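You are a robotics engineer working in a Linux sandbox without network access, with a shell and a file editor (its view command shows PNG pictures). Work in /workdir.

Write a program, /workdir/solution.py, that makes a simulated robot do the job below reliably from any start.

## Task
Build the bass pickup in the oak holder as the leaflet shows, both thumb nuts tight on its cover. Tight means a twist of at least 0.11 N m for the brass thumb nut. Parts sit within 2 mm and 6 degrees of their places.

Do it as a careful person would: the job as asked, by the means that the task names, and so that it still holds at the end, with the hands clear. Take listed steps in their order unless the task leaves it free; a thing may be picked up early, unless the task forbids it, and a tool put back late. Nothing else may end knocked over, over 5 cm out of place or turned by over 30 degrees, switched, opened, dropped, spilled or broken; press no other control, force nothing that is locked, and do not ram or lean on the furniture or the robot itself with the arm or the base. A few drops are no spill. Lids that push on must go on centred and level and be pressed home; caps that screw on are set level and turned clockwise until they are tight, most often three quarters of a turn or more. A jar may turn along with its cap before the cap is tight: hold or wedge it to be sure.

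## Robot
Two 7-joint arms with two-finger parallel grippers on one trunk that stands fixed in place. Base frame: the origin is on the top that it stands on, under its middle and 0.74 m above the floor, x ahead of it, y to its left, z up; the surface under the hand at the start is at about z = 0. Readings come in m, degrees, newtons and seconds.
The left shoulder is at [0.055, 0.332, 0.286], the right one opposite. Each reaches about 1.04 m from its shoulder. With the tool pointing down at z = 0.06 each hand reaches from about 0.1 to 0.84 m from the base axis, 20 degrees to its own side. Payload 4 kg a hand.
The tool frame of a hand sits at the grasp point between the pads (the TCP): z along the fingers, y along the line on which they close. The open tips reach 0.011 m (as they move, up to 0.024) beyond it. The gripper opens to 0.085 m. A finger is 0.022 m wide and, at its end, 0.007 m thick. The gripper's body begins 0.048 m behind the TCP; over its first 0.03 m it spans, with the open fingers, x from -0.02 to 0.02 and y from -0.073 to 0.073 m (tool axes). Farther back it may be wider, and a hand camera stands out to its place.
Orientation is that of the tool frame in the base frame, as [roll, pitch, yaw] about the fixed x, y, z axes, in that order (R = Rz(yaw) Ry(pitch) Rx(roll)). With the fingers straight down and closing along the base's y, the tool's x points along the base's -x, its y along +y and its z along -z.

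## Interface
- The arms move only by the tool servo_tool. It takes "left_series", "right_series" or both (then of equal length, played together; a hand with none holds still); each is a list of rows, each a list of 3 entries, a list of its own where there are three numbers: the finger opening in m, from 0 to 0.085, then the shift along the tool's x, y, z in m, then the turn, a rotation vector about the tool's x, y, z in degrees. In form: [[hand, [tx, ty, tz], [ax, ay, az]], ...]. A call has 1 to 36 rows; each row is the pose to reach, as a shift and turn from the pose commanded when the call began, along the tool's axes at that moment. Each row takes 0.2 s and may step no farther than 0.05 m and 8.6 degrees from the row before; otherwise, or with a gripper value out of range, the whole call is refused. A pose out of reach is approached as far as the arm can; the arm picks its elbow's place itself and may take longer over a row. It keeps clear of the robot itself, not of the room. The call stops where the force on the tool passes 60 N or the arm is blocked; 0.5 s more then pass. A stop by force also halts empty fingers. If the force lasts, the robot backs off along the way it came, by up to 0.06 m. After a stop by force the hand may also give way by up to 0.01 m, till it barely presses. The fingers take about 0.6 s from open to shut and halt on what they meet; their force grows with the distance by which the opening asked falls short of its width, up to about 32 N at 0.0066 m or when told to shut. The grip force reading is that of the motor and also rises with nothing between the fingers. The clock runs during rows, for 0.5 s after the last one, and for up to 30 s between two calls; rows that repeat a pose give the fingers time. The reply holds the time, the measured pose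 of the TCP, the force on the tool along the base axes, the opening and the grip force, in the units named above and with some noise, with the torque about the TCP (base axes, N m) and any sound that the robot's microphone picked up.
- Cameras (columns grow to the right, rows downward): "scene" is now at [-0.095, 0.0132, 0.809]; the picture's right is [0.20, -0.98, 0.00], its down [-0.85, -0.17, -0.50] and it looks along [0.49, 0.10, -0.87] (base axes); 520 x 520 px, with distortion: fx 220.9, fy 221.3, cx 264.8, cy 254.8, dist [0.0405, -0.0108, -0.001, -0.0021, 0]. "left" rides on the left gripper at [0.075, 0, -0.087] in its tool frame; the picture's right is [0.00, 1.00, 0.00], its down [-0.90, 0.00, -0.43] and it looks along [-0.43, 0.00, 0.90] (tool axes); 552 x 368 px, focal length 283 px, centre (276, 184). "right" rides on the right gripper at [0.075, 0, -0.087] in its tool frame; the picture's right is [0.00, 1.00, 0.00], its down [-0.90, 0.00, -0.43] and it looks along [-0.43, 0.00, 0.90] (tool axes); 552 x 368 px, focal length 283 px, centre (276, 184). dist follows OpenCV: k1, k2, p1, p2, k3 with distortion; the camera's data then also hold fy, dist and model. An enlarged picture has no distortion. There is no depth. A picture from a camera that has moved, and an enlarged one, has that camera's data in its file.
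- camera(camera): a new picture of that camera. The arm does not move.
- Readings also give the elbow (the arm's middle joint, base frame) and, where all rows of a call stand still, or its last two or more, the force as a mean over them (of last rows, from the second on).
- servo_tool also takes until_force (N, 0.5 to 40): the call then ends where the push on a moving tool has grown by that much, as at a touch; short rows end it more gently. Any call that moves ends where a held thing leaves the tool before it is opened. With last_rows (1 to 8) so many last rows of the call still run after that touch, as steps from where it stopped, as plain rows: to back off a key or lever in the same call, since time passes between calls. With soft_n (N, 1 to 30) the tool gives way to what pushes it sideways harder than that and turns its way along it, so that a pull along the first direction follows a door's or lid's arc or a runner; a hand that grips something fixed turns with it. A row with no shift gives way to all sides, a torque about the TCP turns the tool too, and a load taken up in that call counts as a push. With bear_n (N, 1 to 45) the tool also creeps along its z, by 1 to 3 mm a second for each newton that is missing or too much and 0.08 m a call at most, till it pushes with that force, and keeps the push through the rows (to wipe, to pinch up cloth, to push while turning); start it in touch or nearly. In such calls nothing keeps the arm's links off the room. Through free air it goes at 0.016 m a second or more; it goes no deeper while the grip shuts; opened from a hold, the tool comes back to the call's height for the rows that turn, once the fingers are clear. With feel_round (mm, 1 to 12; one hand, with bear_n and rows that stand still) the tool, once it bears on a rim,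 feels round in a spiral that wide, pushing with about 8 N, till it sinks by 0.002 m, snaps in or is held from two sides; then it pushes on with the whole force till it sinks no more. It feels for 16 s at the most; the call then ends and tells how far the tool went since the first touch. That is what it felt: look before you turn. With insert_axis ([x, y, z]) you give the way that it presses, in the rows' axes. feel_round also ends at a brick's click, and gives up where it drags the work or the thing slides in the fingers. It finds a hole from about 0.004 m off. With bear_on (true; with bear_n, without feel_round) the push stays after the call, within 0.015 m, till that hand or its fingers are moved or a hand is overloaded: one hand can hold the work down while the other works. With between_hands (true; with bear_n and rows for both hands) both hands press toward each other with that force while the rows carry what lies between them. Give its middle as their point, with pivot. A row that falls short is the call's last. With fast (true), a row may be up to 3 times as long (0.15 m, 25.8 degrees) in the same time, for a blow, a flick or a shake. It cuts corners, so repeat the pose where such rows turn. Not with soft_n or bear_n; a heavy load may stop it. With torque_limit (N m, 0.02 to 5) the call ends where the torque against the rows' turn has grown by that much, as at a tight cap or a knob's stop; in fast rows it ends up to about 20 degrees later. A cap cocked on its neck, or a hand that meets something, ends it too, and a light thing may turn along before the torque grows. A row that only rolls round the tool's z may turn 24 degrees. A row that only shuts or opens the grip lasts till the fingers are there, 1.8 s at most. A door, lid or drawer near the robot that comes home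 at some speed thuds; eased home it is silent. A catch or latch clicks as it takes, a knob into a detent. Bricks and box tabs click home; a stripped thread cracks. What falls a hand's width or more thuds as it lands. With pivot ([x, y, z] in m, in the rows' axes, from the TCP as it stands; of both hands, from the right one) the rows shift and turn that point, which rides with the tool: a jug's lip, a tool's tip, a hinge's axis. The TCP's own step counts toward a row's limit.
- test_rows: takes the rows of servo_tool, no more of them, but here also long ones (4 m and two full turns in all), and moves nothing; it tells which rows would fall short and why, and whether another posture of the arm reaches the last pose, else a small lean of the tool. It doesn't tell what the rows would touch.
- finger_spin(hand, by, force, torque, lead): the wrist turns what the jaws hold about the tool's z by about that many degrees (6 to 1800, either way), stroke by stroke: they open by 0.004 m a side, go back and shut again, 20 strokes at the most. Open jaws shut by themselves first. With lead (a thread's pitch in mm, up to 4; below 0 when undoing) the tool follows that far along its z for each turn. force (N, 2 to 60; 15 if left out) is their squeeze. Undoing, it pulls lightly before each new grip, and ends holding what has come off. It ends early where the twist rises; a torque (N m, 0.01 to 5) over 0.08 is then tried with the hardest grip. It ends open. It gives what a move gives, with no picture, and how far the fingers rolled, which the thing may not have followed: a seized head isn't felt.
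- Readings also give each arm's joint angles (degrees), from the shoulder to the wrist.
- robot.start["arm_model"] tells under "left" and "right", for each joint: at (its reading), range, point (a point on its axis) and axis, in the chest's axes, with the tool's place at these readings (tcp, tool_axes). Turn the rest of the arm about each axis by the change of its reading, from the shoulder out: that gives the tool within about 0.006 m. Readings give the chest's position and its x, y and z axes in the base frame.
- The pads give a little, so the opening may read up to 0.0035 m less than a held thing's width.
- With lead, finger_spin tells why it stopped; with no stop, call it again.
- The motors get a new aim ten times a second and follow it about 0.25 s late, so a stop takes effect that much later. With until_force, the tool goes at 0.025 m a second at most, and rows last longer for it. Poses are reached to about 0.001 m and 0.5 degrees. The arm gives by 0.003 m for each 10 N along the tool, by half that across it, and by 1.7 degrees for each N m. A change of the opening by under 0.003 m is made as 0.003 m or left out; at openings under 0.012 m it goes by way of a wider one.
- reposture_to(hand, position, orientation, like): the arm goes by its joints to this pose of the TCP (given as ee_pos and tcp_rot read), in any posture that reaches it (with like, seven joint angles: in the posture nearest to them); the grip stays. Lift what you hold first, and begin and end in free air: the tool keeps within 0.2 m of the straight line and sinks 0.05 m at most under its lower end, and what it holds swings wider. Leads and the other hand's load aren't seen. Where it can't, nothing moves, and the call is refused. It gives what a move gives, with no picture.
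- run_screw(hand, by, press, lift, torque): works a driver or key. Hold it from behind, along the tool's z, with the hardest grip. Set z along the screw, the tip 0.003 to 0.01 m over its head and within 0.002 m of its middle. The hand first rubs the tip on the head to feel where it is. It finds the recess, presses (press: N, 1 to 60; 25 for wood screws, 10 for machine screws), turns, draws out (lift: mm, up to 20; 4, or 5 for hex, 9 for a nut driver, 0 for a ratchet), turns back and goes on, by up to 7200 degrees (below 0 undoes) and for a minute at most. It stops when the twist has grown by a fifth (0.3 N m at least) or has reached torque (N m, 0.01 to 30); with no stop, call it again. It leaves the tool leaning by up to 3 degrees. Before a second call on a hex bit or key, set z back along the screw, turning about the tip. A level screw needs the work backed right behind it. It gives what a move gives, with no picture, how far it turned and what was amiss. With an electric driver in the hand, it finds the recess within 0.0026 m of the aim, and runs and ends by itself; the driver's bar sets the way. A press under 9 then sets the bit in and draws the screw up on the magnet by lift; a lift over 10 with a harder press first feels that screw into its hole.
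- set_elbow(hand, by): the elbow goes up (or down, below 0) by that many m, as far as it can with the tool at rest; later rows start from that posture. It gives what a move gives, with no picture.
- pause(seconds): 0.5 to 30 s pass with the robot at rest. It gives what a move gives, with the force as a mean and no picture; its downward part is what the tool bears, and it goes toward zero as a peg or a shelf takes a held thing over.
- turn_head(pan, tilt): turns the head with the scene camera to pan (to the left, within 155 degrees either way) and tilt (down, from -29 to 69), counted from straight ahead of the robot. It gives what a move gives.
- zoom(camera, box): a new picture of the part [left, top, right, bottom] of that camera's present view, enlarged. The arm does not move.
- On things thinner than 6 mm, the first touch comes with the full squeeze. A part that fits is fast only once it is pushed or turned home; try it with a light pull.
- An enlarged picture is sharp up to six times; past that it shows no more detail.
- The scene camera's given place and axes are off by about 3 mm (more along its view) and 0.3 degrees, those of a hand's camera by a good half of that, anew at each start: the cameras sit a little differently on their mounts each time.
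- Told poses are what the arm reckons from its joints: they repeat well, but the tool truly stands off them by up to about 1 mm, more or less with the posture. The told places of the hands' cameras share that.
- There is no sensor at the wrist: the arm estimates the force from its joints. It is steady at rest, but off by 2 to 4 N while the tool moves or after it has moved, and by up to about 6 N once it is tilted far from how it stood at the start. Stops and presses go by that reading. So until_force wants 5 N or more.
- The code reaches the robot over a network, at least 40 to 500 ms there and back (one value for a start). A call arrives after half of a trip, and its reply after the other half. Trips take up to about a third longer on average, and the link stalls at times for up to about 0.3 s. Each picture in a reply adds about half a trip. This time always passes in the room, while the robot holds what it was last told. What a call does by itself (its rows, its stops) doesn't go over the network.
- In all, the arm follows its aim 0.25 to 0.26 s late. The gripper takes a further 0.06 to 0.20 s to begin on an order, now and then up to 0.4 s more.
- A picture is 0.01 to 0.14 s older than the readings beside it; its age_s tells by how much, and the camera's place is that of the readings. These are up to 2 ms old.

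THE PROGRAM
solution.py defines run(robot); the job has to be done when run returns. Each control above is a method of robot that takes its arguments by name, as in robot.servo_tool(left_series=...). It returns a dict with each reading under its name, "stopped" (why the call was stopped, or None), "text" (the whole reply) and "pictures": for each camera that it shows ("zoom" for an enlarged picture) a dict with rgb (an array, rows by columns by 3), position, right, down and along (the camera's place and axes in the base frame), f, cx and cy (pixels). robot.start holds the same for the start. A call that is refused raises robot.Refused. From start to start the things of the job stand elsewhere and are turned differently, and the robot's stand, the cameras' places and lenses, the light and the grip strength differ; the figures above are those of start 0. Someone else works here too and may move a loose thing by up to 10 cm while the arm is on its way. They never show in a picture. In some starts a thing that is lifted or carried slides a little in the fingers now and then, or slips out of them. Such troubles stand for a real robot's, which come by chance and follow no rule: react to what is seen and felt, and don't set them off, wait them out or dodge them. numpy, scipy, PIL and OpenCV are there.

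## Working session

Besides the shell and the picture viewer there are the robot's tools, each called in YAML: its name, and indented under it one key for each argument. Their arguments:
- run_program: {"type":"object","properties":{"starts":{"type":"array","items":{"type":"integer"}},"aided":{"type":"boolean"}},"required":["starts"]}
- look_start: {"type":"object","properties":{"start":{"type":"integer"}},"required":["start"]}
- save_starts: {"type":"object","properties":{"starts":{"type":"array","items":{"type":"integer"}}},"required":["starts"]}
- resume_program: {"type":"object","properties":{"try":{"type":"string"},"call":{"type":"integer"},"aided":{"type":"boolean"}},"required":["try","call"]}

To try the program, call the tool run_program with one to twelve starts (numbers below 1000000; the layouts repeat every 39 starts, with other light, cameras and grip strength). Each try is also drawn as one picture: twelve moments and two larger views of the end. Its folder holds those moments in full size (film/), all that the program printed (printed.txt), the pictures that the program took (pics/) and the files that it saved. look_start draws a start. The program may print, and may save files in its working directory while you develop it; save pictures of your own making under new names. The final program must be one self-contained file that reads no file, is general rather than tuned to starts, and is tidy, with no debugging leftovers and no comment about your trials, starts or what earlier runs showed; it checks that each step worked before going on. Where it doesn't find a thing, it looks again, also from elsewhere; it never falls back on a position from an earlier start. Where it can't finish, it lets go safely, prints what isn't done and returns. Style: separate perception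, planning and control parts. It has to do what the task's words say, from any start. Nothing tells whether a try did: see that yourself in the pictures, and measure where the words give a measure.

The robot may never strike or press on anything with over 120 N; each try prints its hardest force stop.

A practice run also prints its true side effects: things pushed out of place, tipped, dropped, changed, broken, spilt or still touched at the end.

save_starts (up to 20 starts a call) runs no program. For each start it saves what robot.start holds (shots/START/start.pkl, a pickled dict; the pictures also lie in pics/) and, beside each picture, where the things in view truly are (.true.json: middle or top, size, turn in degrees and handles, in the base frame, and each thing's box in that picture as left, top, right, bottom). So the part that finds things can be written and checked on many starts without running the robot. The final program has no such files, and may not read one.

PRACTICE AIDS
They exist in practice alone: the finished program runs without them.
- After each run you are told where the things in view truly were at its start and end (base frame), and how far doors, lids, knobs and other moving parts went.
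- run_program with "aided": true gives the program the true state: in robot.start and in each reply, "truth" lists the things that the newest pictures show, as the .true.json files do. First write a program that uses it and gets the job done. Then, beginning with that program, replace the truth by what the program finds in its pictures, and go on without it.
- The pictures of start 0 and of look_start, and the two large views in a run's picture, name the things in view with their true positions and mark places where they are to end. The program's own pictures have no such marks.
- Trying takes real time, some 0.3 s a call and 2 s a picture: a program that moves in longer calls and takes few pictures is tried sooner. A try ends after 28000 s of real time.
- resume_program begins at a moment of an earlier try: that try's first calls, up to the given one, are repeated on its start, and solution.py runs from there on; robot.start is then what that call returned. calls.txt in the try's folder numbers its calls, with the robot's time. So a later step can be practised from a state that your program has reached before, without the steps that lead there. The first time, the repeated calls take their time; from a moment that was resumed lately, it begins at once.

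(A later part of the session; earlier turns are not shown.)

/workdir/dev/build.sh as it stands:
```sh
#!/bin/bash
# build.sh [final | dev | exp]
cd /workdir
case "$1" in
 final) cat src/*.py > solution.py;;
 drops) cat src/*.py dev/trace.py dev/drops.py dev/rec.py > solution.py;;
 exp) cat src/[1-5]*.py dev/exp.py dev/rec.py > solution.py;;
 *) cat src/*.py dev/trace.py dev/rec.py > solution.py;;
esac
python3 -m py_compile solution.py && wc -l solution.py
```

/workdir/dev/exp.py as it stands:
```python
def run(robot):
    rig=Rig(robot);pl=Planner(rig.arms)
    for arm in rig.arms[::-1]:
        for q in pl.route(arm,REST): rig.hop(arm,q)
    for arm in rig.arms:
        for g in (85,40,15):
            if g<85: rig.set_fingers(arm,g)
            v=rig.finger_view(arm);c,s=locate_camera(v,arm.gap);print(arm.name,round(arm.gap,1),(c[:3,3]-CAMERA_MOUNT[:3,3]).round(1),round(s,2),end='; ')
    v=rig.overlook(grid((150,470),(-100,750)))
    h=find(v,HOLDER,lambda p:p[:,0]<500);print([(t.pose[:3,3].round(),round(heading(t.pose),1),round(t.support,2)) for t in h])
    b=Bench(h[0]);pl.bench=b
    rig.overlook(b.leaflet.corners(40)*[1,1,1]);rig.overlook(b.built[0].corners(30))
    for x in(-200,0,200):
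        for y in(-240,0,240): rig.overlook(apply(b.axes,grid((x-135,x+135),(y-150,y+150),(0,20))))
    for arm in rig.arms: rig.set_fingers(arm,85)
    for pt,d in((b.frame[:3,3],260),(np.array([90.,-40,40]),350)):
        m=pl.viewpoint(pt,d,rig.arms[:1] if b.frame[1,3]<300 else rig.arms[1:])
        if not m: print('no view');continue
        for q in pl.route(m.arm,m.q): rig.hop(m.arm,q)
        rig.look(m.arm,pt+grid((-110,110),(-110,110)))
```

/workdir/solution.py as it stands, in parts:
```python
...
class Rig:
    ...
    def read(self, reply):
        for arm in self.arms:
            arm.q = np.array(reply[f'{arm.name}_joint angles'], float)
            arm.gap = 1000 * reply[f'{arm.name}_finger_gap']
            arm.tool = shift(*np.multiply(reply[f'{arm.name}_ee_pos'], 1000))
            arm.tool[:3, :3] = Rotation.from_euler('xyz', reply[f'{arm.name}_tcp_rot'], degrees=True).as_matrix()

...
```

```bash
cd /workdir && cat src/31_finding.py
```

```text
# ======================================================================================
# Perception: finding things, and keeping track of the bench
# ======================================================================================

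# Least and greatest brightness, warmth (red over blue) and redness (red over green), against the bench.
TINTS = {HOLDER: [((-1.2, 0.35, 0.14), (0.3, 0.9, 0.36))],
         PLATE: [((-1.7, 0.25, 0.2), (0.3, 1.2, 0.8))],
         COVER: [((-3.0, -0.2, -0.1), (-0.3, 0.1, 0.08))],
         COIL: [((-0.6, 0.1, -0.02), (0.9, 0.42, 0.14)), ((-0.9, 0.8, 0.36), (0.6, 1.3, 0.65))],  # bobbin and wire
         MAGNET: [((-1.5, -0.3, -0.1), (0.1, -0.03, 0.04))],
         NUT: [((-1.2, 0.72, 0.08), (0.8, 1.8, 0.33)), ((0.1, 0.45, 0.0), (1.5, 0.9, 0.12)), ((-1.6, 1.3, 0.2), (0.0, 2.0, 0.46))],
         POLE: [((-0.75, -0.25, -0.12), (2.5, 0.25, 0.12))]}
SURE = 0.42  # the support from which a thing counts as seen
PLAIN = 0.6  # the support from which no other explanation is sought


def resting(shape, rotation):
    """The pose of a shape that is turned so and then set on the ground, with its middle over the origin."""
    thing = Thing(shape, rotation)
    return shift(*-thing.middle[:2], -thing.bottom) @ rotation


def attitudes(shape):
    """The ways in which a thing rests on a level surface, the usual one first. The plate may lean on its studs."""
    turns = {HOLDER: [], PLATE: [(129, 0)], MAGNET: [(90, 0)], COIL: [(90, 0)], POLE: [(0, 90)],
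             COVER: [(90, 0), (0, 180)], NUT: [(0, 90), (0, 180)]}
    return [resting(shape, turn(*angles)) for angles in [(0, 0)] + turns[shape]]


def tinted(view, shape):
    return np.max([cv2.inRange(view.tints, *bounds) for bounds in TINTS[shape]], 0) // 255


def coloured(view, shape, points):
    """Whether the picture has the shape's colour at half of these points."""
    return sample(tinted(view, shape).astype('f4'), view.project(points)[None]).mean() >= 0.5


def top_spots(thing):
    """Points on the top of a thing."""
    shape = thing.shape
    return apply(thing.pose, grid(SIDES, SIDES, [1]) * [0.22 * shape.length, 0.22 * shape.width, shape.height])


def settle(view, thing, reach, turning=0.0, blockers=()):
    """Measures a thing whose place is known to within a reach and a turn."""
    seen = [gleam(view, thing, reach, about(turning, 3))] if thing.shape is POLE and thing.lean > 45 else []
    if not seen or thing.bottom > 1:
        step = max(0.8, reach / 8)
        poses = [thing.tipped(z=angle) for angle in about(turning, np.degrees(3 * step / max(thing.shape.length, 20)))]
        pose = scan(view, thing.shape, poses, grid(about(reach, step), about(reach, step)), step, blockers)
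        upright = abs(pose[2, :3]) > 0.7
        spread = np.r_[np.where(upright, 0.2, 5), 5 * upright]
        seen.append(fit(view, thing.shape, pose, spread.clip(2) if thing.askew else spread, 1.5 * step, blockers))
    return max(seen, key=lambda thing: thing.support)


def unsettle(view, thing):
    """Measures a thing that may lean on others, starting from a level pose that looks roughly alike."""
    across = thing.pose[:3, 2 if thing.on_edge else 1]
    along = np.cross(across, (0, 0, 1))
    pitches, rolls = (about(36, 12), about(36, 12)) if thing.shape.round else (about(30, 6), about(30, 15))
    poses = [thing.tipped(*pitch * across + roll * along) for pitch in pitches for roll in rolls]
    pose = scan(view, thing.shape, poses, grid(about(6, 1.5), about(6, 1.5)), 1.5)
    depth = 1.5 if thing.shape.round else 6
    for reach in (3, 1.5):
        thing = fit(view, thing.shape, pose, [depth, depth, depth, 8, 6, 4], reach)
        pose = thing.pose
    return thing


def floors(things):
    """The solids on which a part can come to rest: the bench top and the things that are not round."""
    return solids_of(thing for thing in things if not thing.shape.round) + [layer(0)]


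def levels(view, pixel, rise, others):
    """The heights of the surfaces on which a thing whose middle shows near this pixel could rest."""
    solids = [solid for solid in floors(others) if min(solid.half[:2]) > 3]
    tops = np.array([solid.corners()[:, 2].max() for solid in solids])
    places = np.array([view.on_level(pixel, top + rise) for top in tops])
    borne = distances(places - [0, 0, rise], solids).diagonal() < 3
    tops = np.sort(tops[borne & (distances(places, solids).min(-1) > -3)])
    return tops[np.diff(tops, append=FAR) > 2]


def laid(view, shape, attitude, level, pixels):
    """The shape in an attitude and at a level, moved and turned to where it best suits a patch of pixels."""
    start = Thing(shape, attitude)
    step = np.clip(shape.length / 25, 1.0, 4.0)
    spin = 6 if not shape.round else 12 if start.lean else 180
    angles = range(0, 360 if shape in (PLATE, COVER, NUT) and start.lean else 180, spin)
    places = view.on_level(pixels, level + start.middle[2])
    places = np.unique((places / step).round(), axis=0) * step * [1, 1, 0]
    poses = [shift(*places.mean(0)[:2], level) @ turn(z=angle) @ attitude for angle in angles]
    rough = [gleam(view, Thing(shape, poses[0]), 9, angles)] if shape is POLE and start.lean else []
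    if not rough or level > 1:
        rough.append(Thing(shape, scan(view, shape, poses, places - places.mean(0), step)))
    seen = [settle(view, thing, step * (1.5 if shape.round else 2), spin % 180 / 2) for thing in rough]
    return max(seen, key=lambda thing: thing.support)


def separation(thing, others):
    """The least distance between a thing and others; it is below zero where they cut into each other."""
    if not others:
        return FAR
    shape, solids = thing.shape, solids_of(others)
    core = min(shape.width, shape.height) / 2 if shape.round else 0
    least = min(distances(thing.outline(), solids).min(), distances(thing.middle, solids).min() - core)
    if shape is COVER:  # it is hollow
        return least
    return min(least, distances(np.vstack([other.outline() for other in others]), thing.solids).min())


def possible(thing, others):
    """Whether a thing rests on something, and cuts into nothing that is as large, and so as sure, as itself."""
    larger = [other for other in others if other.shape.length >= thing.shape.length]
    if thing.shape.round and not thing.askew:
        borne = distances([*thing.middle[:2], thing.bottom - 1], floors(others)).min() < 1.5
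    else:
        borne = thing.bottom < (3 if thing.shape.round else 10) or separation(thing, others) < 4
    return borne and min(separation(thing, larger), thing.bottom) > (-6 if thing.askew else -3)


def credit(view, thing, others):
    """The support of a thing, less for an unlikely way of resting; none for a wrong colour or an impossible place."""
    shape = thing.shape
    if shape.round:
        spots = [thing.middle + 0.3 * shape.width * grid(SIDES, SIDES, SIDES)]
        spots += [top_spots(thing)] if thing.lean < 3 else []
        if not all(coloured(view, shape, points) for points in spots):
            return 0.0
    if not possible(thing, others):
        return 0.0
    propped = thing.askew and not thing.on_studs or thing.bottom > 2
    return thing.support - 0.06 * (thing.lean > 3 or thing.upside_down) - propped * (0.05 if separation(thing, others) < 3 else 0.3)


def explain(view, shape, pixels, others, thorough):
    """The most credible thing of a shape at a patch of pixels, and its credit."""
    def best(things):
        return max([(thing, credit(view, thing, others)) for thing in things], key=lambda pair: pair[1], default=(None, 0))

    def heights(attitude):
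        return levels(view, pixels.mean(0), Thing(shape, attitude).middle[2], others)

    if shape.round:
        plain = [laid(view, shape, attitude, level, pixels) for attitude in attitudes(shape) for level in heights(attitude)]
    else:
        plain = [laid(view, shape, np.eye(4), 0, pixels)]
    if not thorough or best(plain)[1] > PLAIN:
        return best(plain)
    if shape.round:
        starts = [thing for thing in plain if thing.bottom > 10 and thing.support > 0.28]
        starts = sorted(starts, key=lambda thing: -thing.support)[:3]
    else:
        plain += [laid(view, shape, attitude, level, pixels) for attitude in attitudes(shape)[1:] for level in heights(attitude)]
        starts = [laid(view, shape, np.eye(4), level, pixels) for level in (8, 20, 32, 44)] + plain[1:]
    return best(plain + [unsettle(view, thing) for thing in starts])


def patches(view, shape, free):
    """Patches of pixels that have the colour and roughly the size of the shape, the plainest first."""
    scale = view.bench_scale()
    alike = tinted(view, shape) * view.usable
    for _ in range(KIT.get(shape, 1) + 8):
        likeness = blurred(alike * free, 0.22 * min(shape.width, 30) * scale)
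        if likeness.max() < 0.5:
            return
        labels, _ = ndimage.label(likeness > 0.3)
        patch = labels == labels.flat[likeness.argmax()]
        before = free.sum()
        if 0.25 < patch.sum() / scale ** 2 / (shape.length * shape.width) < 15:
            yield np.argwhere(patch)[:, ::-1] + 0.5
        if free.sum() == before:
            alike[patch] = 0


def blobs(view, shape, free):
    """Discs of pixels round small spots that are lighter or darker than all round them, the plainest first.
    A steel part mirrors the bench; it shows only by its top, its gleam or its shadow."""
    scale = view.bench_scale()
    smooth = blurred(view.tints[..., 0], 3.2 * scale)
    xx, yy, xy = (cv2.Sobel(smooth, -1, *orders) for orders in ((2, 0), (0, 2), (1, 1)))
    marked = (abs(xx + yy) - np.hypot(xx - yy, 2 * xy)) * (3.2 * scale) ** 2 / 8
    peaks = (marked == ndimage.maximum_filter(marked, int(10 * scale))) & (marked > 0.008) & (tinted(view, shape) > 0)
    unexplained = blurred(norm(view.field) * view.usable, 4 * scale)
    disc = grid(about(9 * scale, 0.7 * scale), about(9 * scale, 0.7 * scale))[:, :2]
    disc = disc[norm(disc) < 9 * scale]
    for row, column in sorted(np.argwhere(peaks & (unexplained > 0.02)), key=lambda at: -marked[at[0], at[1]])[:60]:
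        if free[row, column]:
            yield disc + (column + 0.5, row + 0.5)


def counterpart(view, thing, others):
    """The one of some others, if any, that is the same thing: it has the same place, or shows at the same spot."""
    def distance(other):
        aside = norm(view.project(other.middle) - view.project(thing.middle)) / view.scale(thing.middle)
        return min(norm(other.middle - thing.middle), 1.5 * aside)

    return min((other for other in others if distance(other) < max(8.5, 0.6 * thing.shape.width)), key=distance, default=None)


def find(view, shape, within, known=(), thorough=False):
    """Things of one shape besides the known ones: likely parts of the picture are tried against its edges.
    A thorough search also allows for things that lean on others."""
    free = view.beside(solids_of(thing for thing in known if thing.shape is shape))
    found = []
    for pixels in (blobs if shape is POLE else patches)(view, shape, free):
        if within(view.on_level(pixels, shape.height / 2)).mean() > 0.5:
            thing, worth = explain(view, shape, pixels, [*known, *found], thorough)
            if worth > SURE and within(thing.middle[None])[0] and not counterpart(view, thing, found):
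                found.append(thing)
                view.mask_edges(thing)
                free &= view.beside(thing.solids)
    return found


def locate(view, thing):
    """Moves a fixed thing from its place in the drawing to where it shows; tells whether it does."""
    seen = settle(view, thing, thing.shape.length / 6, 6)
    if seen.support > 0.25:
        thing.pose, thing.support = seen.pose, seen.support
    return seen.support > 0.25


def locate_camera(view, gap):
    """The true place of a hand's camera in the tool frame, from a view of its fingers in that frame."""
    pads = Shape('rubber', finger_pads(gap, 1.5))
    pose = scan(view, pads, [np.eye(4)], grid(about(6, 0.75), about(6, 0.75), about(7.5, 0.75)), 0.75)
    seen = fit(view, pads, pose, [3, 3, 3, 0.03, 0.03, 0.1], 0.8)
    return inverse(seen.pose) @ view.pose, seen.support


def measure_held(view, tool, held):
    """The held thing in the tool frame, measured afresh; it may have slid or tipped between the pads."""
    spread = [3, 0.5, 0.7, 0.4, 2, 0.4]
    seen = fit(view, held.shape, tool @ held.pose, spread, 1.5)
    if seen.support < SURE:
        poses = [held.moved(tool).tipped(*angle * tool[:3, 1]) for angle in about(32, 4)]
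        slides = grid(about(9, 0.75), zs=about(4, 2)) @ tool[:3, :3].T
        slid = fit(view, held.shape, scan(view, held.shape, poses, slides, 0.75), [3, 0.5, 2, 0.4, 3, 0.4], 1.5)
        seen = slid if slid.support > seen.support + 0.08 else seen
    return seen.moved(inverse(tool))


class Bench:
    """What is known of the work place, of the loose parts and of the pickup so far."""

    def __init__(self, holder):
        self.anchor = levelled(holder.pose) @ turn(z=180 * (heading(holder.pose) < 0))  # it is screwed down here
        self.frame = self.anchor  # where it seems to be from the hand's present place
        self.seats = leaflet_steps()
        self.pole_block = Thing(POLE_BLOCK, self.axes @ POLE_BLOCK_PLACE)
        self.leaflet = Thing(LEAFLET, self.axes @ LEAFLET_PLACE)
        self.loose = []
        self.failures = []  # the places at which a part could not be taken
        self.cells = apply(self.axes, grid(np.arange(-320, 300, 20), np.arange(-360, 360, 20), [8]))
        self.doubt = self.within(self.cells) * 1.0  # how likely each cell is to hold a part that is not known

    @property
    def axes(self):
        """The frame of the work place: at the holder, x away from the robot and y to its left."""
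        return self.anchor @ turn(z=-90)

    @property
    def built(self):
        return [Thing(seat.shape, self.frame @ seat.pose) for seat in self.seats if seat.pose is not None]

    @property
    def things(self):
        return self.built + [self.pole_block] + self.loose

    @property
    def fixtures(self):
        """The tall things that the arms must keep away from."""
        around = [solid.moved(self.axes) for solid in WALLS + NEXT_PLACE]
        return around + [LEAFLET_STAND.moved(self.leaflet.pose)] + HEAD_POST + ROOM

    @property
    def strays(self):
        """The loose parts that lie on or over the holder."""
        over = block((-86, 86), (-34, 34), (15, FAR)).moved(self.frame)
        return [thing for thing in self.loose if distances(thing.outline(), [over]).min() < 0 and self.troubles(thing) < 6]

    def troubles(self, thing):
        return sum(norm(place - thing.middle) < 12 for place in self.failures)

    def target(self, seat):
        return self.frame @ seat.host.pose @ seat.place

    def within(self, points):
        """Which points lie over the part of the bench where parts can be."""
        points = points * [1, 1, 0] + [0, 0, 3]
        inside = (distances(points, [WORK_AREA.moved(self.axes)])[:, 0] < 0) & (points[:, 0] > -40)
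        return inside & (distances(points, self.fixtures).min(1) > -8) & (distances(points, ARM_FEET).min(1) > 2)

    def follow(self):
        """Anchors the holder where it was last measured, and moves all that the head saw along with it."""
        move = shift(*(self.frame - self.anchor)[:2, 3])
        self.anchor = levelled(self.frame)
        self.cells = apply(move, self.cells)
        for thing in [self.pole_block, self.leaflet] + self.loose:
            thing.pose = move @ thing.pose

    def suspect(self, point):
        """A part has gone from here."""
        self.doubt += 3 * self.within(self.cells) * np.exp(-norm((self.cells - point)[:, :2]) / 70)

    def forget(self, thing):
        """A part could not be taken; it has to be found afresh."""
        self.failures.append(thing.middle)
        if thing in self.loose:
            self.loose.remove(thing)

    def likeliest(self):
        """The place at which a look is most likely to turn up a part that is not known."""
        nearness = np.exp(-(norm(self.cells[:, None] - self.cells) / 80) ** 2)
        best = (nearness @ self.doubt).argmax()
        self.doubt *= 1 - 0.7 * nearness[best]
        return self.cells[best]

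    def observe(self, view):
        """Brings the loose parts up to date with a view."""
        view.usable &= view.beside([LEAFLET_STAND.moved(self.leaflet.pose), POST_STEM] + POST_FOOT)
        self.doubt[view.shows(self.cells)] *= 0.15
        expected = [thing for thing in self.loose if view.shows(thing.corners(3)).all()]
        pickup = joined(self.built, self.frame)
        known, blockers = self.built + [self.pole_block], solids_of(self.strays)
        for thing in (pickup, self.pole_block):
            seen = settle(view, thing, 5, 0, blockers) if view.shows(thing.outline()).any() else thing
            view.mask_edges(seen if seen.support > 0.15 else thing, blockers)
        view.usable &= view.beside([screw.moved(self.frame) for screw in SCREWS])
        for shape, count in KIT.items():
            if sum(thing.shape is shape for thing in known) < count:
                known += self.observe_shape(view, shape, known, expected)

    def observe_shape(self, view, shape, known, expected):
        """Updates the loose parts of one shape, and gives them."""
        before = [thing for thing in self.loose if thing.shape is shape]
        elsewhere = [thing for thing in before if thing not in expected]
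        thorough = len(elsewhere) + sum(thing.shape is shape for thing in known) < KIT[shape]
        later = [thing for thing in self.loose if thing not in known and thing.shape is not shape]
        again = {thing: settle(view, thing, 6, 4 if not shape.round else 15 if thing.lean > 45 else 0)
                 for thing in before if view.shows(thing.outline()).any()}
        fresh, confirmed = find(view, shape, self.within, known + later, thorough), []
        for thing in sorted(before, key=lambda thing: thing.bottom):
            seen, rival = again.get(thing), counterpart(view, thing, fresh)
            if rival:
                fresh.remove(rival)
                if not seen or rival.support > seen.support + (0.12 if rival.pose[:3, 2] @ thing.pose[:3, 2] < 0.7 else -0.05):
                    seen = rival
            if seen and seen is not rival:
                view.mask_edges(seen if seen.support > 0.15 else thing)
            if (seen and seen.support > (0.8 * SURE if thing in expected else thing.support)
                    and possible(seen, known) and not counterpart(view, seen, confirmed)):
                thing.pose, thing.support = seen.pose, seen.support
                confirmed.append(thing)
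            elif thing in expected or not possible(thing, known):
                self.loose.remove(thing)
                self.suspect(thing.middle)
        self.loose += fresh
        return [thing for thing in self.loose if thing.shape is shape]

    def register(self, view, blockers=(), reach=4.0):
        """Measures the pickup from where the hand is now, which takes up the arm's own error there."""
        pickup = joined(self.built, self.frame).shape
        rough = settle(view, Thing(pickup, self.anchor), reach, reach / 5, blockers)
        seen = fit(view, pickup, rough.pose, [2, 2, 1, 0.05, 0.05, 0.5], 1.0, blockers, least=0.15)
        if seen.support > 0.3:
            self.frame = seen.pose
        return seen.support > 0.3

    def remeasure(self, view, seat):
        """Measures where a seated part lies within its play."""
        others = solids_of(Thing(other.shape, self.frame @ other.pose)
                           for other in self.seats if other.pose is not None and other is not seat)
        seen = fit(view, seat.shape, self.target(seat), [0.3, 0.3, 0, 0, 0, 0.2], 1.0, others, least=0.3)
        if seen.support > 0.25:
            seat.pose = inverse(self.frame) @ seen.pose

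    def inspect(self, view, seat):
        """The part at a seat, measured with freedom to sit high or askew, and whether it shows where it should."""
        shape, expected, blockers = seat.shape, Thing(seat.shape, self.target(seat)), solids_of(self.built)
        for thing in self.built if shape.round else ():
            view.mask_edges(thing, expected.solids)
        pose = scan(view, shape, [expected.pose], grid(zs=np.arange(-4, seat.entry + 2, 0.5)), 1.0, blockers)
        if shape.round:
            seen = fit(view, shape, pose, [0.3, 0.3, 3, 0.5, 0.5, 0], 1.0, blockers, least=0.4)
            seen.support *= coloured(view, shape, top_spots(seen))
            return seen, seen.support > 0.3 and -3 < seen.middle[2] - expected.middle[2] < 1.6
        seen = fit(view, shape, pose, [1.5, 1.5, 1, 1, 2, 1.5], 2.0, blockers, least=0.4)
        home = fit(view, shape, expected.pose, [0.4, 0.4, 0.3, 0.2, 0.2, 0.3], 0.8, blockers, least=0.4)
        seen = home if home.support > 0.92 * seen.support else seen
        seen.support *= shape is PLATE or not coloured(view, PLATE, top_spots(seen))
        errors = (view.project(seen.corners()) - view.project(expected.corners())) / view.scale(expected.middle)
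        upward = unit(view.project(expected.middle + [0, 0, 1]) - view.project(expected.middle))
        return seen, seen.support > 0.3 and abs(errors @ upward).max() < 1.6 and norm(errors).max() < 3

    def accept(self, view, seat):
        seat.pose = seat.host.pose @ seat.place
        self.remeasure(view, seat)
```

```bash
cd /workdir && cat src/40_kinematics.py; cat dev/rec.py; cat dev/drops.py
```

```text
# ======================================================================================
# Planning: kinematics, clearance and routes
# ======================================================================================


class Kinematics:
    """One arm, described standing straight up with all joints at zero."""

    def __init__(self, model, chest):
        self.limits = np.array(model['range'], float)
        self.points = apply(chest, np.multiply(model['point'], 1000))
        self.axes = unit(np.array(model['axis'])) @ chest[:3, :3].T
        tool = shift(*np.multiply(model['tcp'], 1000))
        tool[:3, :3] = Rotation.from_matrix(np.transpose(model['tool_axes'])).as_matrix()
        links = self.links(-np.array(model['at']))
        self.points, self.axes = self.joints(links)
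        self.tool = links[-1] @ chest @ tool
        self.shoulder = np.r_[self.points[0, :2], self.points[1, 2]]

    def links(self, q):
        """How each link is moved from the upright arm, for joint angles (..., 7)."""
        angle = np.radians(q)[..., None, None]
        cross = np.cross(np.eye(3), self.axes[:, None])
        spin = np.eye(3) + np.sin(angle) * cross + (1 - np.cos(angle)) * (cross @ cross)
        links = np.zeros(np.shape(q) + (4, 4))
        links[..., :3, :3] = spin
        links[..., :3, 3] = self.points - (spin @ self.points[..., None])[..., 0]
        links[..., 3, 3] = 1
        for i in range(1, 7):
            links[..., i, :, :] = links[..., i - 1, :, :] @ links[..., i, :, :]
        return links

    def joints(self, links):
        spin = links[..., :3, :3]
        return (spin @ self.points[..., None])[..., 0] + links[..., :3, 3], (spin @ self.axes[..., None])[..., 0]

    def forward(self, q):
        return self.links(q)[..., -1, :, :] @ self.tool

    def slack(self, q):
        """Degrees left to the nearest joint limit or to a stretched elbow."""
        low = self.limits[:, 0] + [0, 0, 0, 15, 0, 0, 0]
        return np.minimum(q - low, self.limits[:, 1] - q).min(-1)

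    def converge(self, q, target, rounds=3):
        """The postures nearest to q (n, 7) with the tool at the target, and which of them got there."""
        for left in range(rounds, -1, -1):
            links = self.links(q)
            tool = links[:, -1] @ self.tool
            twist = Rotation.from_matrix(target[..., :3, :3] @ tool[:, :3, :3].swapaxes(1, 2)).as_rotvec()
            error = np.c_[target[..., :3, 3] - tool[:, :3, 3], 300 * twist]
            if not left:
                return q, norm(error) < 0.5
            points, axes = self.joints(links)
            jacobian = np.concatenate([np.cross(axes, tool[:, None, :3, 3] - points), 300 * axes], 2)
            gram = jacobian.swapaxes(1, 2) @ jacobian + 4 * np.eye(6)
            q = q + np.degrees(jacobian @ np.linalg.solve(gram, error[..., None]))[..., 0]

    def postures(self, target):
        """Postures that reach the target, with the elbow at steps round its circle."""
        upper, fore = np.diff(self.points[[1, 3, 5], 2])
        span = target[:3, 3] - (self.tool[2, 3] - self.points[5, 2]) * target[:3, 2] - self.shoulder
        length = norm(span)
        if not 220 < length < upper + fore - 5:
            return np.zeros((0, 7))
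        along = (upper ** 2 - fore ** 2 + length ** 2) / (2 * length)
        side = unit(np.cross([0, 0, 1], span))
        swivel = np.radians(np.arange(-60, 61, 10))[:, None]
        elbow = along * span / length + np.sqrt(upper ** 2 - along ** 2) * (
            np.cos(swivel) * np.cross(span / length, side) + np.sin(swivel) * side)
        first, second = unit(elbow), unit(span - elbow)
        hinge = unit(np.cross(first, second))
        bend = np.degrees(np.arccos((first * second).sum(1)))

        def frames(axis):
            return np.stack([np.cross(hinge, axis), hinge, axis], 2)

        def both_ways(m):
            angles = np.degrees([np.arctan2(m[:, 1, 2], m[:, 0, 2]), np.arccos(m[:, 2, 2].clip(-1, 1)),
                                 np.arctan2(m[:, 2, 1], -m[:, 2, 0])]).T
            return angles, angles * [1, -1, 1] + [180, 0, 180]

        wrist = frames(second).swapaxes(1, 2) @ target[:3, :3] @ self.tool[:3, :3].T
        q = np.vstack([np.c_[a, bend, b] for a in both_ways(frames(first)) for b in both_ways(wrist)])
        q = wrap(q * np.sign(self.axes.sum(1)))
        q = q[(self.slack(q) > 0) & (abs(q[:, [2, 4]]).max(1) < 110)]  # leaves out twisted shoulders and wrists
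        if not len(q):
            return q
        q, reached = self.converge(q, target)
        return q[reached & (self.slack(q) > JOINT_SLACK)]


DOWN = turn(x=180)
JOINT_SLACK = 3.0
REST = np.array([0.0, -20, 0, 62, 0, 30, 0])
LEVERS = np.array([800, 900, 550, 600, 320, 330, 110]) * np.pi / 180  # sweep of the arm per degree of a joint

# Balls that wrap the arm: joints before it, height above the shoulder, offset outward, radius.
ARM_BALLS = np.array([
    (0, -255, 0, 50), (0, -205, 0, 50), (0, -155, 0, 50), (1, -110, 0, 52), (1, -60, -12, 56), (1, 0, -28, 55),
    (2, 0, 32, 55), (2, 60, 24, 54), (2, 120, 12, 52), (2, 180, 10, 52), (3, 240, 10, 54), (3, 300, 12, 54),
    (3, 360, 24, 54), (3, 421, 32, 55), (4, 421, -24, 55), (4, 480, -14, 52), (4, 540, 0, 44), (4, 590, 0, 42),
    (4, 640, 0, 42), (5, 690, 12, 42), (5, 735, 16, 44), (6, 735, -16, 44), (6, 780, -12, 42), (6, 830, 0, 40)])


class Arm:
    """What the planner knows of an arm: its shape, its posture and what it holds."""

    def __init__(self, name, model, chest):
        self.name = name
        self.kinematics = Kinematics(model, chest)
        self.side = np.sign(self.kinematics.shoulder[1])
        self.q = np.array(model['at'], float)
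        self.tool = self.aim = self.kinematics.forward(self.q)
        self.gap = self.asked_gap = WIDE_OPEN
        self.held = None  # a thing, with its pose in the tool frame
        self.camera = CAMERA_MOUNT

    def grips(self, held):
        """Whether the fingers stand as far apart as they do on this thing; one that leaned may be held by its corners."""
        return held.breadth - 2.5 < self.gap < max(held.breadth, np.ptp(held.outline()[:, 1])) + 2.5

    def balls(self, q, hand):
        """Centres (..., n, 3) and radii of the arm's balls, followed by those of the hand."""
        links = self.kinematics.links(q)
        frames = np.concatenate([np.broadcast_to(np.eye(4), links[..., :1, :, :].shape), links], -3)
        frames = frames[..., ARM_BALLS[:, 0], :3, :]
        upright = self.kinematics.shoulder + np.c_[0 * ARM_BALLS[:, 1], self.side * ARM_BALLS[:, 2], ARM_BALLS[:, 1]]
        arm = (frames[..., :3] @ upright[..., None])[..., 0] + frames[..., 3]
        tool = links[..., -1, :, :] @ self.kinematics.tool
        placed = hand[:, :3] @ tool[..., :3, :3].swapaxes(-1, -2) + tool[..., None, :3, 3]
        return np.concatenate([arm, placed], -2), np.r_[ARM_BALLS[:, 3], hand[:, 3]]


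class Space:
    """The room in which one arm, with given balls at its hand, can move while the other stands still.
    A laden hand has to stay low and point down, so that a part that slips does not fall far."""

    def __init__(self, arm, hand, solids, other, other_q, laden=False):
        self.arm, self.hand, self.solids, self.laden = arm, hand, solids, laden
        self.kinematics = arm.kinematics
        centres, radii = other.balls(other_q, hand_balls(WIDE_OPEN))
        self.other = centres[radii > 12], radii[radii > 12]
        self.moving = np.r_[ARM_BALLS[:, 0] > 1, np.ones(len(hand), bool)]
        self.outer = np.r_[ARM_BALLS[:, 1] > 600, np.ones(len(hand), bool)]
        self.inner = np.r_[ARM_BALLS[:, 1] < 200, np.zeros(len(hand), bool)]

    def clearance(self, q):
        return self.gaps(q).min(1)

    def gaps(self, q):
        """For postures (n, 7): the room beyond the safety margins to each solid, to the arm itself,
        to the other arm and to the edge of the elbow-up postures, which are those that the robot keeps to."""
        centres, radii = self.arm.balls(q, self.hand)
        centres = centres.astype('f4')
        padded = radii * 1.15

        def between(chosen, others, other_radii):
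            a = centres[:, chosen]
            squares = (a ** 2).sum(-1)[..., None] + (others ** 2).sum(-1)[..., None, :] - 2 * a @ others.swapaxes(-1, -2)
            return (np.sqrt(np.maximum(squares, 0)) - padded[chosen, None] - other_radii).min((1, 2))

        room = (distances(centres[:, self.moving], self.solids) - padded[self.moving, None]).min(1)
        own = between(self.outer, centres[:, self.inner], radii[self.inner] + 14)
        other = between(self.moving & (radii > 6), self.other[0].astype('f4'), self.other[1] + 15)
        shoulder, elbow, wrist = (centres[:, np.flatnonzero(ARM_BALLS[:, 1] == z)].mean(1) for z in (0, 421, 735))
        line = unit(wrist - shoulder)
        outward = unit(np.cross(line, np.cross(elbow - shoulder, line)))
        upward = outward[:, 2] / np.hypot(line[:, 0], line[:, 1])
        gaps = np.c_[room, own, other, 400 * (upward - np.cos(np.radians(62))), elbow[:, 0] + 130]
        if self.laden:
            tool = self.kinematics.forward(q)
            gaps = np.c_[gaps, 200 - tool[:, 2, 3], -200 * (tool[:, 2, 2] + 0.5)]
        return gaps

    def descents(self, q, start, end):
        """Follows the straight line from start to end from the postures q, as the servo would.
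        Gives the postures at the end and the least clearance and joint slack on the way."""
        steps = int(max(norm(end[:3, 3] - start[:3, 3]) / 30, angle_between(start, end) / 15)) + 1
        room, slack = self.clearance(q), self.kinematics.slack(q)
        for share in np.arange(1, steps + 1) / steps:
            q, reached = self.kinematics.converge(q, between_poses(start, end, share), 2)
            room = np.where(reached, np.minimum(room, self.clearance(q)), -np.inf)
            slack = np.minimum(slack, self.kinematics.slack(q))
        return q, room, slack

    def free(self, a, b, least):
        shares = np.linspace(0, 1, int(abs(b - a) @ LEVERS / 18) + 2)[:, None]
        return all((self.gaps(a + part * (b - a)) >= least).all() for part in (shares[::6], shares))

    def level_route(self, a, b, least, depth=3):
        """A direct route, propped up by postures at the height of its ends wherever it would sag."""
        if self.free(a, b, least):
            return [b]
        if not depth:
            return None
        start, middle, end = self.kinematics.forward(np.array([a, (a + b) / 2, b]))
        prop = raised(middle, max(0, (start[2, 3] + end[2, 3]) / 2 - middle[2, 3]) + 12)
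        (q,), (reached,) = self.kinematics.converge((a + b)[None] / 2, prop, 5)
        if not reached or self.kinematics.slack(q) < JOINT_SLACK or (self.gaps(q[None]) < least).any():
            return None
        first = self.level_route(a, q, least, depth - 1)
        second = first and self.level_route(q, b, least, depth - 1)
        return second and first + second

    def searched_route(self, a, b, least):
        """A route found by growing random trees from both ends, then shortened."""
        chance = np.random.default_rng(0)
        low, high = self.kinematics.limits.T + np.array([[20], [-8]])
        trees = [([a], [-1]), ([b], [-1])]

        def grow(tree, goal, steps):
            nodes, parents = tree
            at = int(norm((np.array(nodes) - goal) * LEVERS).argmin())
            for _ in range(steps):
                way = goal - nodes[at]
                share = min(1.0, 250 / max(norm(way * LEVERS), 1e-6))
                if not self.free(nodes[at], nodes[at] + share * way, least):
                    break
                nodes.append(nodes[at] + share * way)
                parents.append(at)
                at = len(nodes) - 1
                if share == 1:
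                    return at, True
            return at, False

        def branch(tree, at):
            return [] if at < 0 else branch(tree, tree[1][at]) + [tree[0][at]]

        for attempt in range(150 if self.laden else 1500):
            one, other = trees[attempt % 2], trees[1 - attempt % 2]
            goal = chance.normal(a + chance.random() * (b - a), chance.uniform(15, 70) / (1 + self.laden))
            if self.laden:
                tool = self.kinematics.forward(goal)
                goal = self.kinematics.converge(goal[None], shift(*tool[:2, 3], 150) @ turn(z=heading(tool)) @ DOWN)[0][0]
            tip, _ = grow(one, goal.clip(low, high), 3)
            meeting, met = grow(other, one[0][tip], 30)
            if met:
                path = branch(one, tip) + branch(other, meeting)[-2::-1]
                return self.shortened(path[::-1] if attempt % 2 else path, least, chance)[1:]
        return None

    def shortened(self, path, least, chance):
        for _ in range(60):
            if len(path) < 3:
                break
            i, j = np.sort(chance.choice(len(path) - 1, 2, replace=False))
            a, b = (path[k] + chance.random() * (path[k + 1] - path[k]) for k in (i, j))
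            if self.free(a, b, least):
                path = path[:i + 1] + [a, b] + path[j + 1:]
        kept = [0]
        while kept[-1] < len(path) - 1:
            kept.append(next(j for j in range(len(path) - 1, kept[-1], -1)
                             if j == kept[-1] + 1 or self.free(path[kept[-1]], path[j], least)))
        return [path[i] for i in kept]

    def hops(self, a, b):
        """Splits a move until the tool stays near a straight line, so that the robot takes it as it is."""
        places = self.kinematics.forward(np.linspace(a, b, 13))[:, :3, 3]
        bulge = norm(places - np.linspace(places[0], places[-1], 13)).max()
        if bulge < 130 and places[:, 2].min() > places[[0, -1], 2].min() - 30 and abs(b - a).max() < 170:
            return [b]
        return self.hops(a, (a + b) / 2) + self.hops((a + b) / 2, b)

    def route(self, a, b):
        """Postures that lead from a to b in joint-straight hops, or None."""
        least = np.minimum(0, self.gaps(np.array([a, b])).min(0) - 0.5)
        path = self.level_route(a, b, least) or self.searched_route(a, b, least)
        return path and [q for start, end in zip([a] + path, path) for q in self.hops(start, end)]


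# ---- development recorder (not part of the final program) ----
import pickle as _pk, time as _tm, traceback as _tb
import cv2 as _cv
class _Rec:
    def __init__(s, robot):
        s._r = robot; s.start = robot.start; s.Refused = robot.Refused; s.n = 0
        s.f = open('rec.pkl', 'wb'); s.t0 = _tm.time(); s._put('start', {}, robot.start)
    def _put(s, name, kw, r):
        r = dict(r); pics = {}
        for k, p in r.get('pictures', {}).items():
            p = dict(p); p['rgb'] = _cv.imencode('.jpg', p['rgb'][..., ::-1], [1, 97, _cv.IMWRITE_JPEG_SAMPLING_FACTOR, _cv.IMWRITE_JPEG_SAMPLING_FACTOR_444])[1].tobytes(); pics[k] = p
        r['pictures'] = pics
        _pk.dump((s.n, name, kw, r, _tm.time() - s.t0), s.f); s.f.flush()
    def note(s, name, **kw):
        _pk.dump((s.n, 'note:' + name, kw, {'pictures': {}}, _tm.time() - s.t0), s.f); s.f.flush()
    def __getattr__(s, name):
        fn = getattr(s._r, name)
        def call(**kw):
            try:
                r = fn(**kw)
            except s.Refused as e:
                s.note('refused', call=name, why=str(e), kw=kw); raise
            s.n += 1; s._put(name, kw, r)
            return r
        return call
_run = run
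def run(robot):
    global REC
    REC = _Rec(robot)
    try:
        _run(REC)
    except Exception:
        print(_tb.format_exc())
    print('real time', round(_tm.time() - REC.t0), 'cpu', round(_tm.process_time()))


# ---- practice only: lets carried parts fall, to exercise the recovery ----
_DROPS = Counter()
_RNG = []
_hop0 = Rig.hop
def _hop(self, arm, q):
    if not _RNG: _RNG.append(random.Random(int(self.lenses['scene']['rgb'].sum())))
    rng, held = _RNG[0], arm.held
    if held and _DROPS[held.shape] < {POLE: 4, PLATE: 1, COVER: 2}.get(held.shape, 2) and rng.random() < (0.2 if held.shape is POLE else 0.4):
        _DROPS[held.shape] += 1
        _hop0(self, arm, arm.q + min(1, rng.uniform(0.3, 1.15)) * (q - arm.q))
        _log('DROP', _d(held.moved(arm.tool)))
        self.set_fingers(arm, arm.gap + 5)
        return self.set_fingers(arm, 0)
    _hop0(self, arm, q)
Rig.hop = _hop
```

```bash
cd /workdir && cp -r src dev/src_034 && dev/build.sh final && awk 'length>120 {print FILENAME":"FNR": "length}' src/*.py | wc -l && awk 'length>120 {print FILENAME":"FNR": "$0}' src/*.py; python3 -m pyflakes solution.py 2>&1 | head; python3 - <<'E'
import ast,re,collections
s=open('solution.py').read();t=ast.parse(s)
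names=collections.Counter(re.findall(r'[A-Za-z_]\w*',s))
for n in ast.walk(t):
    if isinstance(n,(ast.FunctionDef,ast.ClassDef)) and names[n.name]<2: print('unused',n.name)
for n in t.body:
    if isinstance(n,ast.Assign):
        for x in ast.walk(n.targets[0]):
            if isinstance(x,ast.Name) and names[x.id]<2: print('unused',x.id)
E
```

```text
2232 solution.py
37
src/10_geometry.py:144:         return self.placed(np.concatenate(spots), self.half[2] * np.array([-1, 1]), np.c_[ways.real, ways.imag, 0 * ways.real])
src/20_drawings.py:151: COIL = Shape('coil', [slab(102, 23, (0, 2.25), 6.5), slab(99.4, 20.6, (2.25, 11.75), 5.5), slab(102, 23, (11.75, 14), 6.5)],
src/30_perception.py:11:     pose[:3, :3] = Rotation.from_matrix(np.transpose([picture[axis] for axis in ('right', 'down', 'along')])).as_matrix()
src/30_perception.py:123:         return np.where(peak, offsets, 0), peak * (along / (norm(tensor) + sample(self.grain, uv[:, None]) + 1e-9))[:, 1:-1]
src/30_perception.py:218:         weights, ground, own, bands = shadings(frame @ pole.tipped(z=angle)[:3, 2], max(0.65, 1.4 / view.scale(pole.middle)))
src/31_finding.py:11:          NUT: [((-1.2, 0.72, 0.08), (0.8, 1.8, 0.33)), ((0.1, 0.45, 0.0), (1.5, 0.9, 0.12)), ((-1.6, 1.3, 0.2), (0.0, 2.0, 0.46))],
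src/31_finding.py:136:     return thing.support - 0.06 * (thing.lean > 3 or thing.upside_down) - propped * (0.05 if separation(thing, others) < 3 else 0.3)
src/31_finding.py:142:         return max([(thing, credit(view, thing, others)) for thing in things], key=lambda pair: pair[1], default=(None, 0))
src/31_finding.py:148:         plain = [laid(view, shape, attitude, level, pixels) for attitude in attitudes(shape) for level in heights(attitude)]
src/31_finding.py:157:         plain += [laid(view, shape, attitude, level, pixels) for attitude in attitudes(shape)[1:] for level in heights(attitude)]
src/31_finding.py:201:     return min((other for other in others if distance(other) < max(8.5, 0.6 * thing.shape.width)), key=distance, default=None)
src/31_finding.py:284:         return [thing for thing in self.loose if distances(thing.outline(), [over]).min() < 0 and self.troubles(thing) < 6]
src/31_finding.py:351:                 if not seen or rival.support > seen.support + (0.12 if rival.pose[:3, 2] @ thing.pose[:3, 2] < 0.7 else -0.05):
src/40_kinematics.py:122:         """Whether the fingers stand as far apart as they do on this thing; one that leaned may be held by its corners."""
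src/40_kinematics.py:162:             squares = (a ** 2).sum(-1)[..., None] + (others ** 2).sum(-1)[..., None, :] - 2 * a @ others.swapaxes(-1, -2)
src/40_kinematics.py:237:                 goal = self.kinematics.converge(goal[None], shift(*tool[:2, 3], 150) @ turn(z=heading(tool)) @ DOWN)[0][0]
src/41_planner.py:101:         height = max(GRIP_HEIGHT[shape], 0.6 + 11 * np.sin(np.radians(abs(tilt))), thing.on_edge * min(tall - 10, 22)) - tall / 2
src/41_planner.py:142:             q = q[Space(arm, balls, self.bench.fixtures + [layer(CLUTTER_TOP - 8)], self.other(arm), REST).clearance(q) > 0]
src/41_planner.py:244:         grasps.sort(key=lambda pair: (min((move.cost for move in pair[1]), default=0) // 2, apart(pair[0].pose, self.bench.frame)))
src/41_planner.py:269:         """The move that was planned for a thing, if that is nearly where it was thought to be and the hand nearly fits."""
src/41_planner.py:290:                     - max(norm(middle - bench.frame[:3, 3]), 200) / 2 - rolls * abs(np.cross(stroke, thing.pose[:3, 2])[2]))
src/41_planner.py:302:         for offset, azimuth, (tilt, spin) in itertools.product(about(0.42 * thing.shape.length, 18), range(0, 360, 15), leans):
src/41_planner.py:303:             tool = shift(*(thing.middle + offset * thing.pose[:3, 0])[:2], top) @ turn(z=azimuth) @ DOWN @ turn(y=tilt) @ turn(z=spin)
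src/41_planner.py:308:         return list(itertools.compress(moves, (hand_room(tools, 0, others) > 0) & (hand_room(tools, 0, thing.solids, [2]) > 0)))
src/41_planner.py:312:         """Moves that bring the shut fingers beside the raised edge of the plate on its studs, and strokes that roll it back."""
src/41_planner.py:315:         tools = [shift(*edge + 22 * outward + offset * plate.pose[:3, 0]) @ turn(z=azimuth) @ DOWN @ shift(z=-finger_reach(0))
src/41_planner.py:324:             presses, strokes = self.rightings(thing, others) if thing.on_studs else (self.presses(thing, others), self.strokes(thing))
src/41_planner.py:325:             moves = sorted((move for arm in arms for move in itertools.islice(self.options(arm, presses), 20)), key=lambda move: move.cost)
src/41_planner.py:339:         gaps = {other: distances(other.corners(), thing.solids).min() for other in self.bench.loose if other is not thing}
src/41_planner.py:364:         tools = [raised(tool, max(0, 0.3 - lowest(tool, np.vstack([hand_balls(held.breadth), hand_balls(gap)])))) for tool in tools
src/41_planner.py:401:             cameras = [(shift(*point) @ turn(z=azimuth) @ DOWN @ turn(y=slant) @ turn(z=90) @ shift(z=-distance), abs(slant + 15) / 12)
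src/41_planner.py:403:             moves = [Move(camera @ turn(x=-8) @ inverse(CAMERA_MOUNT), WIDE_OPEN, cost, hover=0) for camera, cost in cameras
src/60_job.py:98:         hidden = [thing for thing in (bench.leaflet, bench.pole_block) if not locate(self.rig.overlook(thing.corners(50)), thing)]
src/60_job.py:101:         if not any(bench.register(self.look_at(bench.frame[:3, 3], distance), reach=16) for distance in (250, 210, 300)):
src/60_job.py:139:             thing, move = planner.fetching([other for thing in things for other in planner.neighbours(thing)], None, self.arms)
src/60_job.py:152:             adapted, move = self.planner.adapted(move, before, thing), self.planner.fetching([thing], seat, self.arms)[1]
src/60_job.py:221:         view = self.rig.look(arm, np.vstack([Thing(seat.shape, bench.target(seat)).corners(25), arm.held.moved(arm.tool).corners(5)]))
python3.13: No module named pyflakes
```

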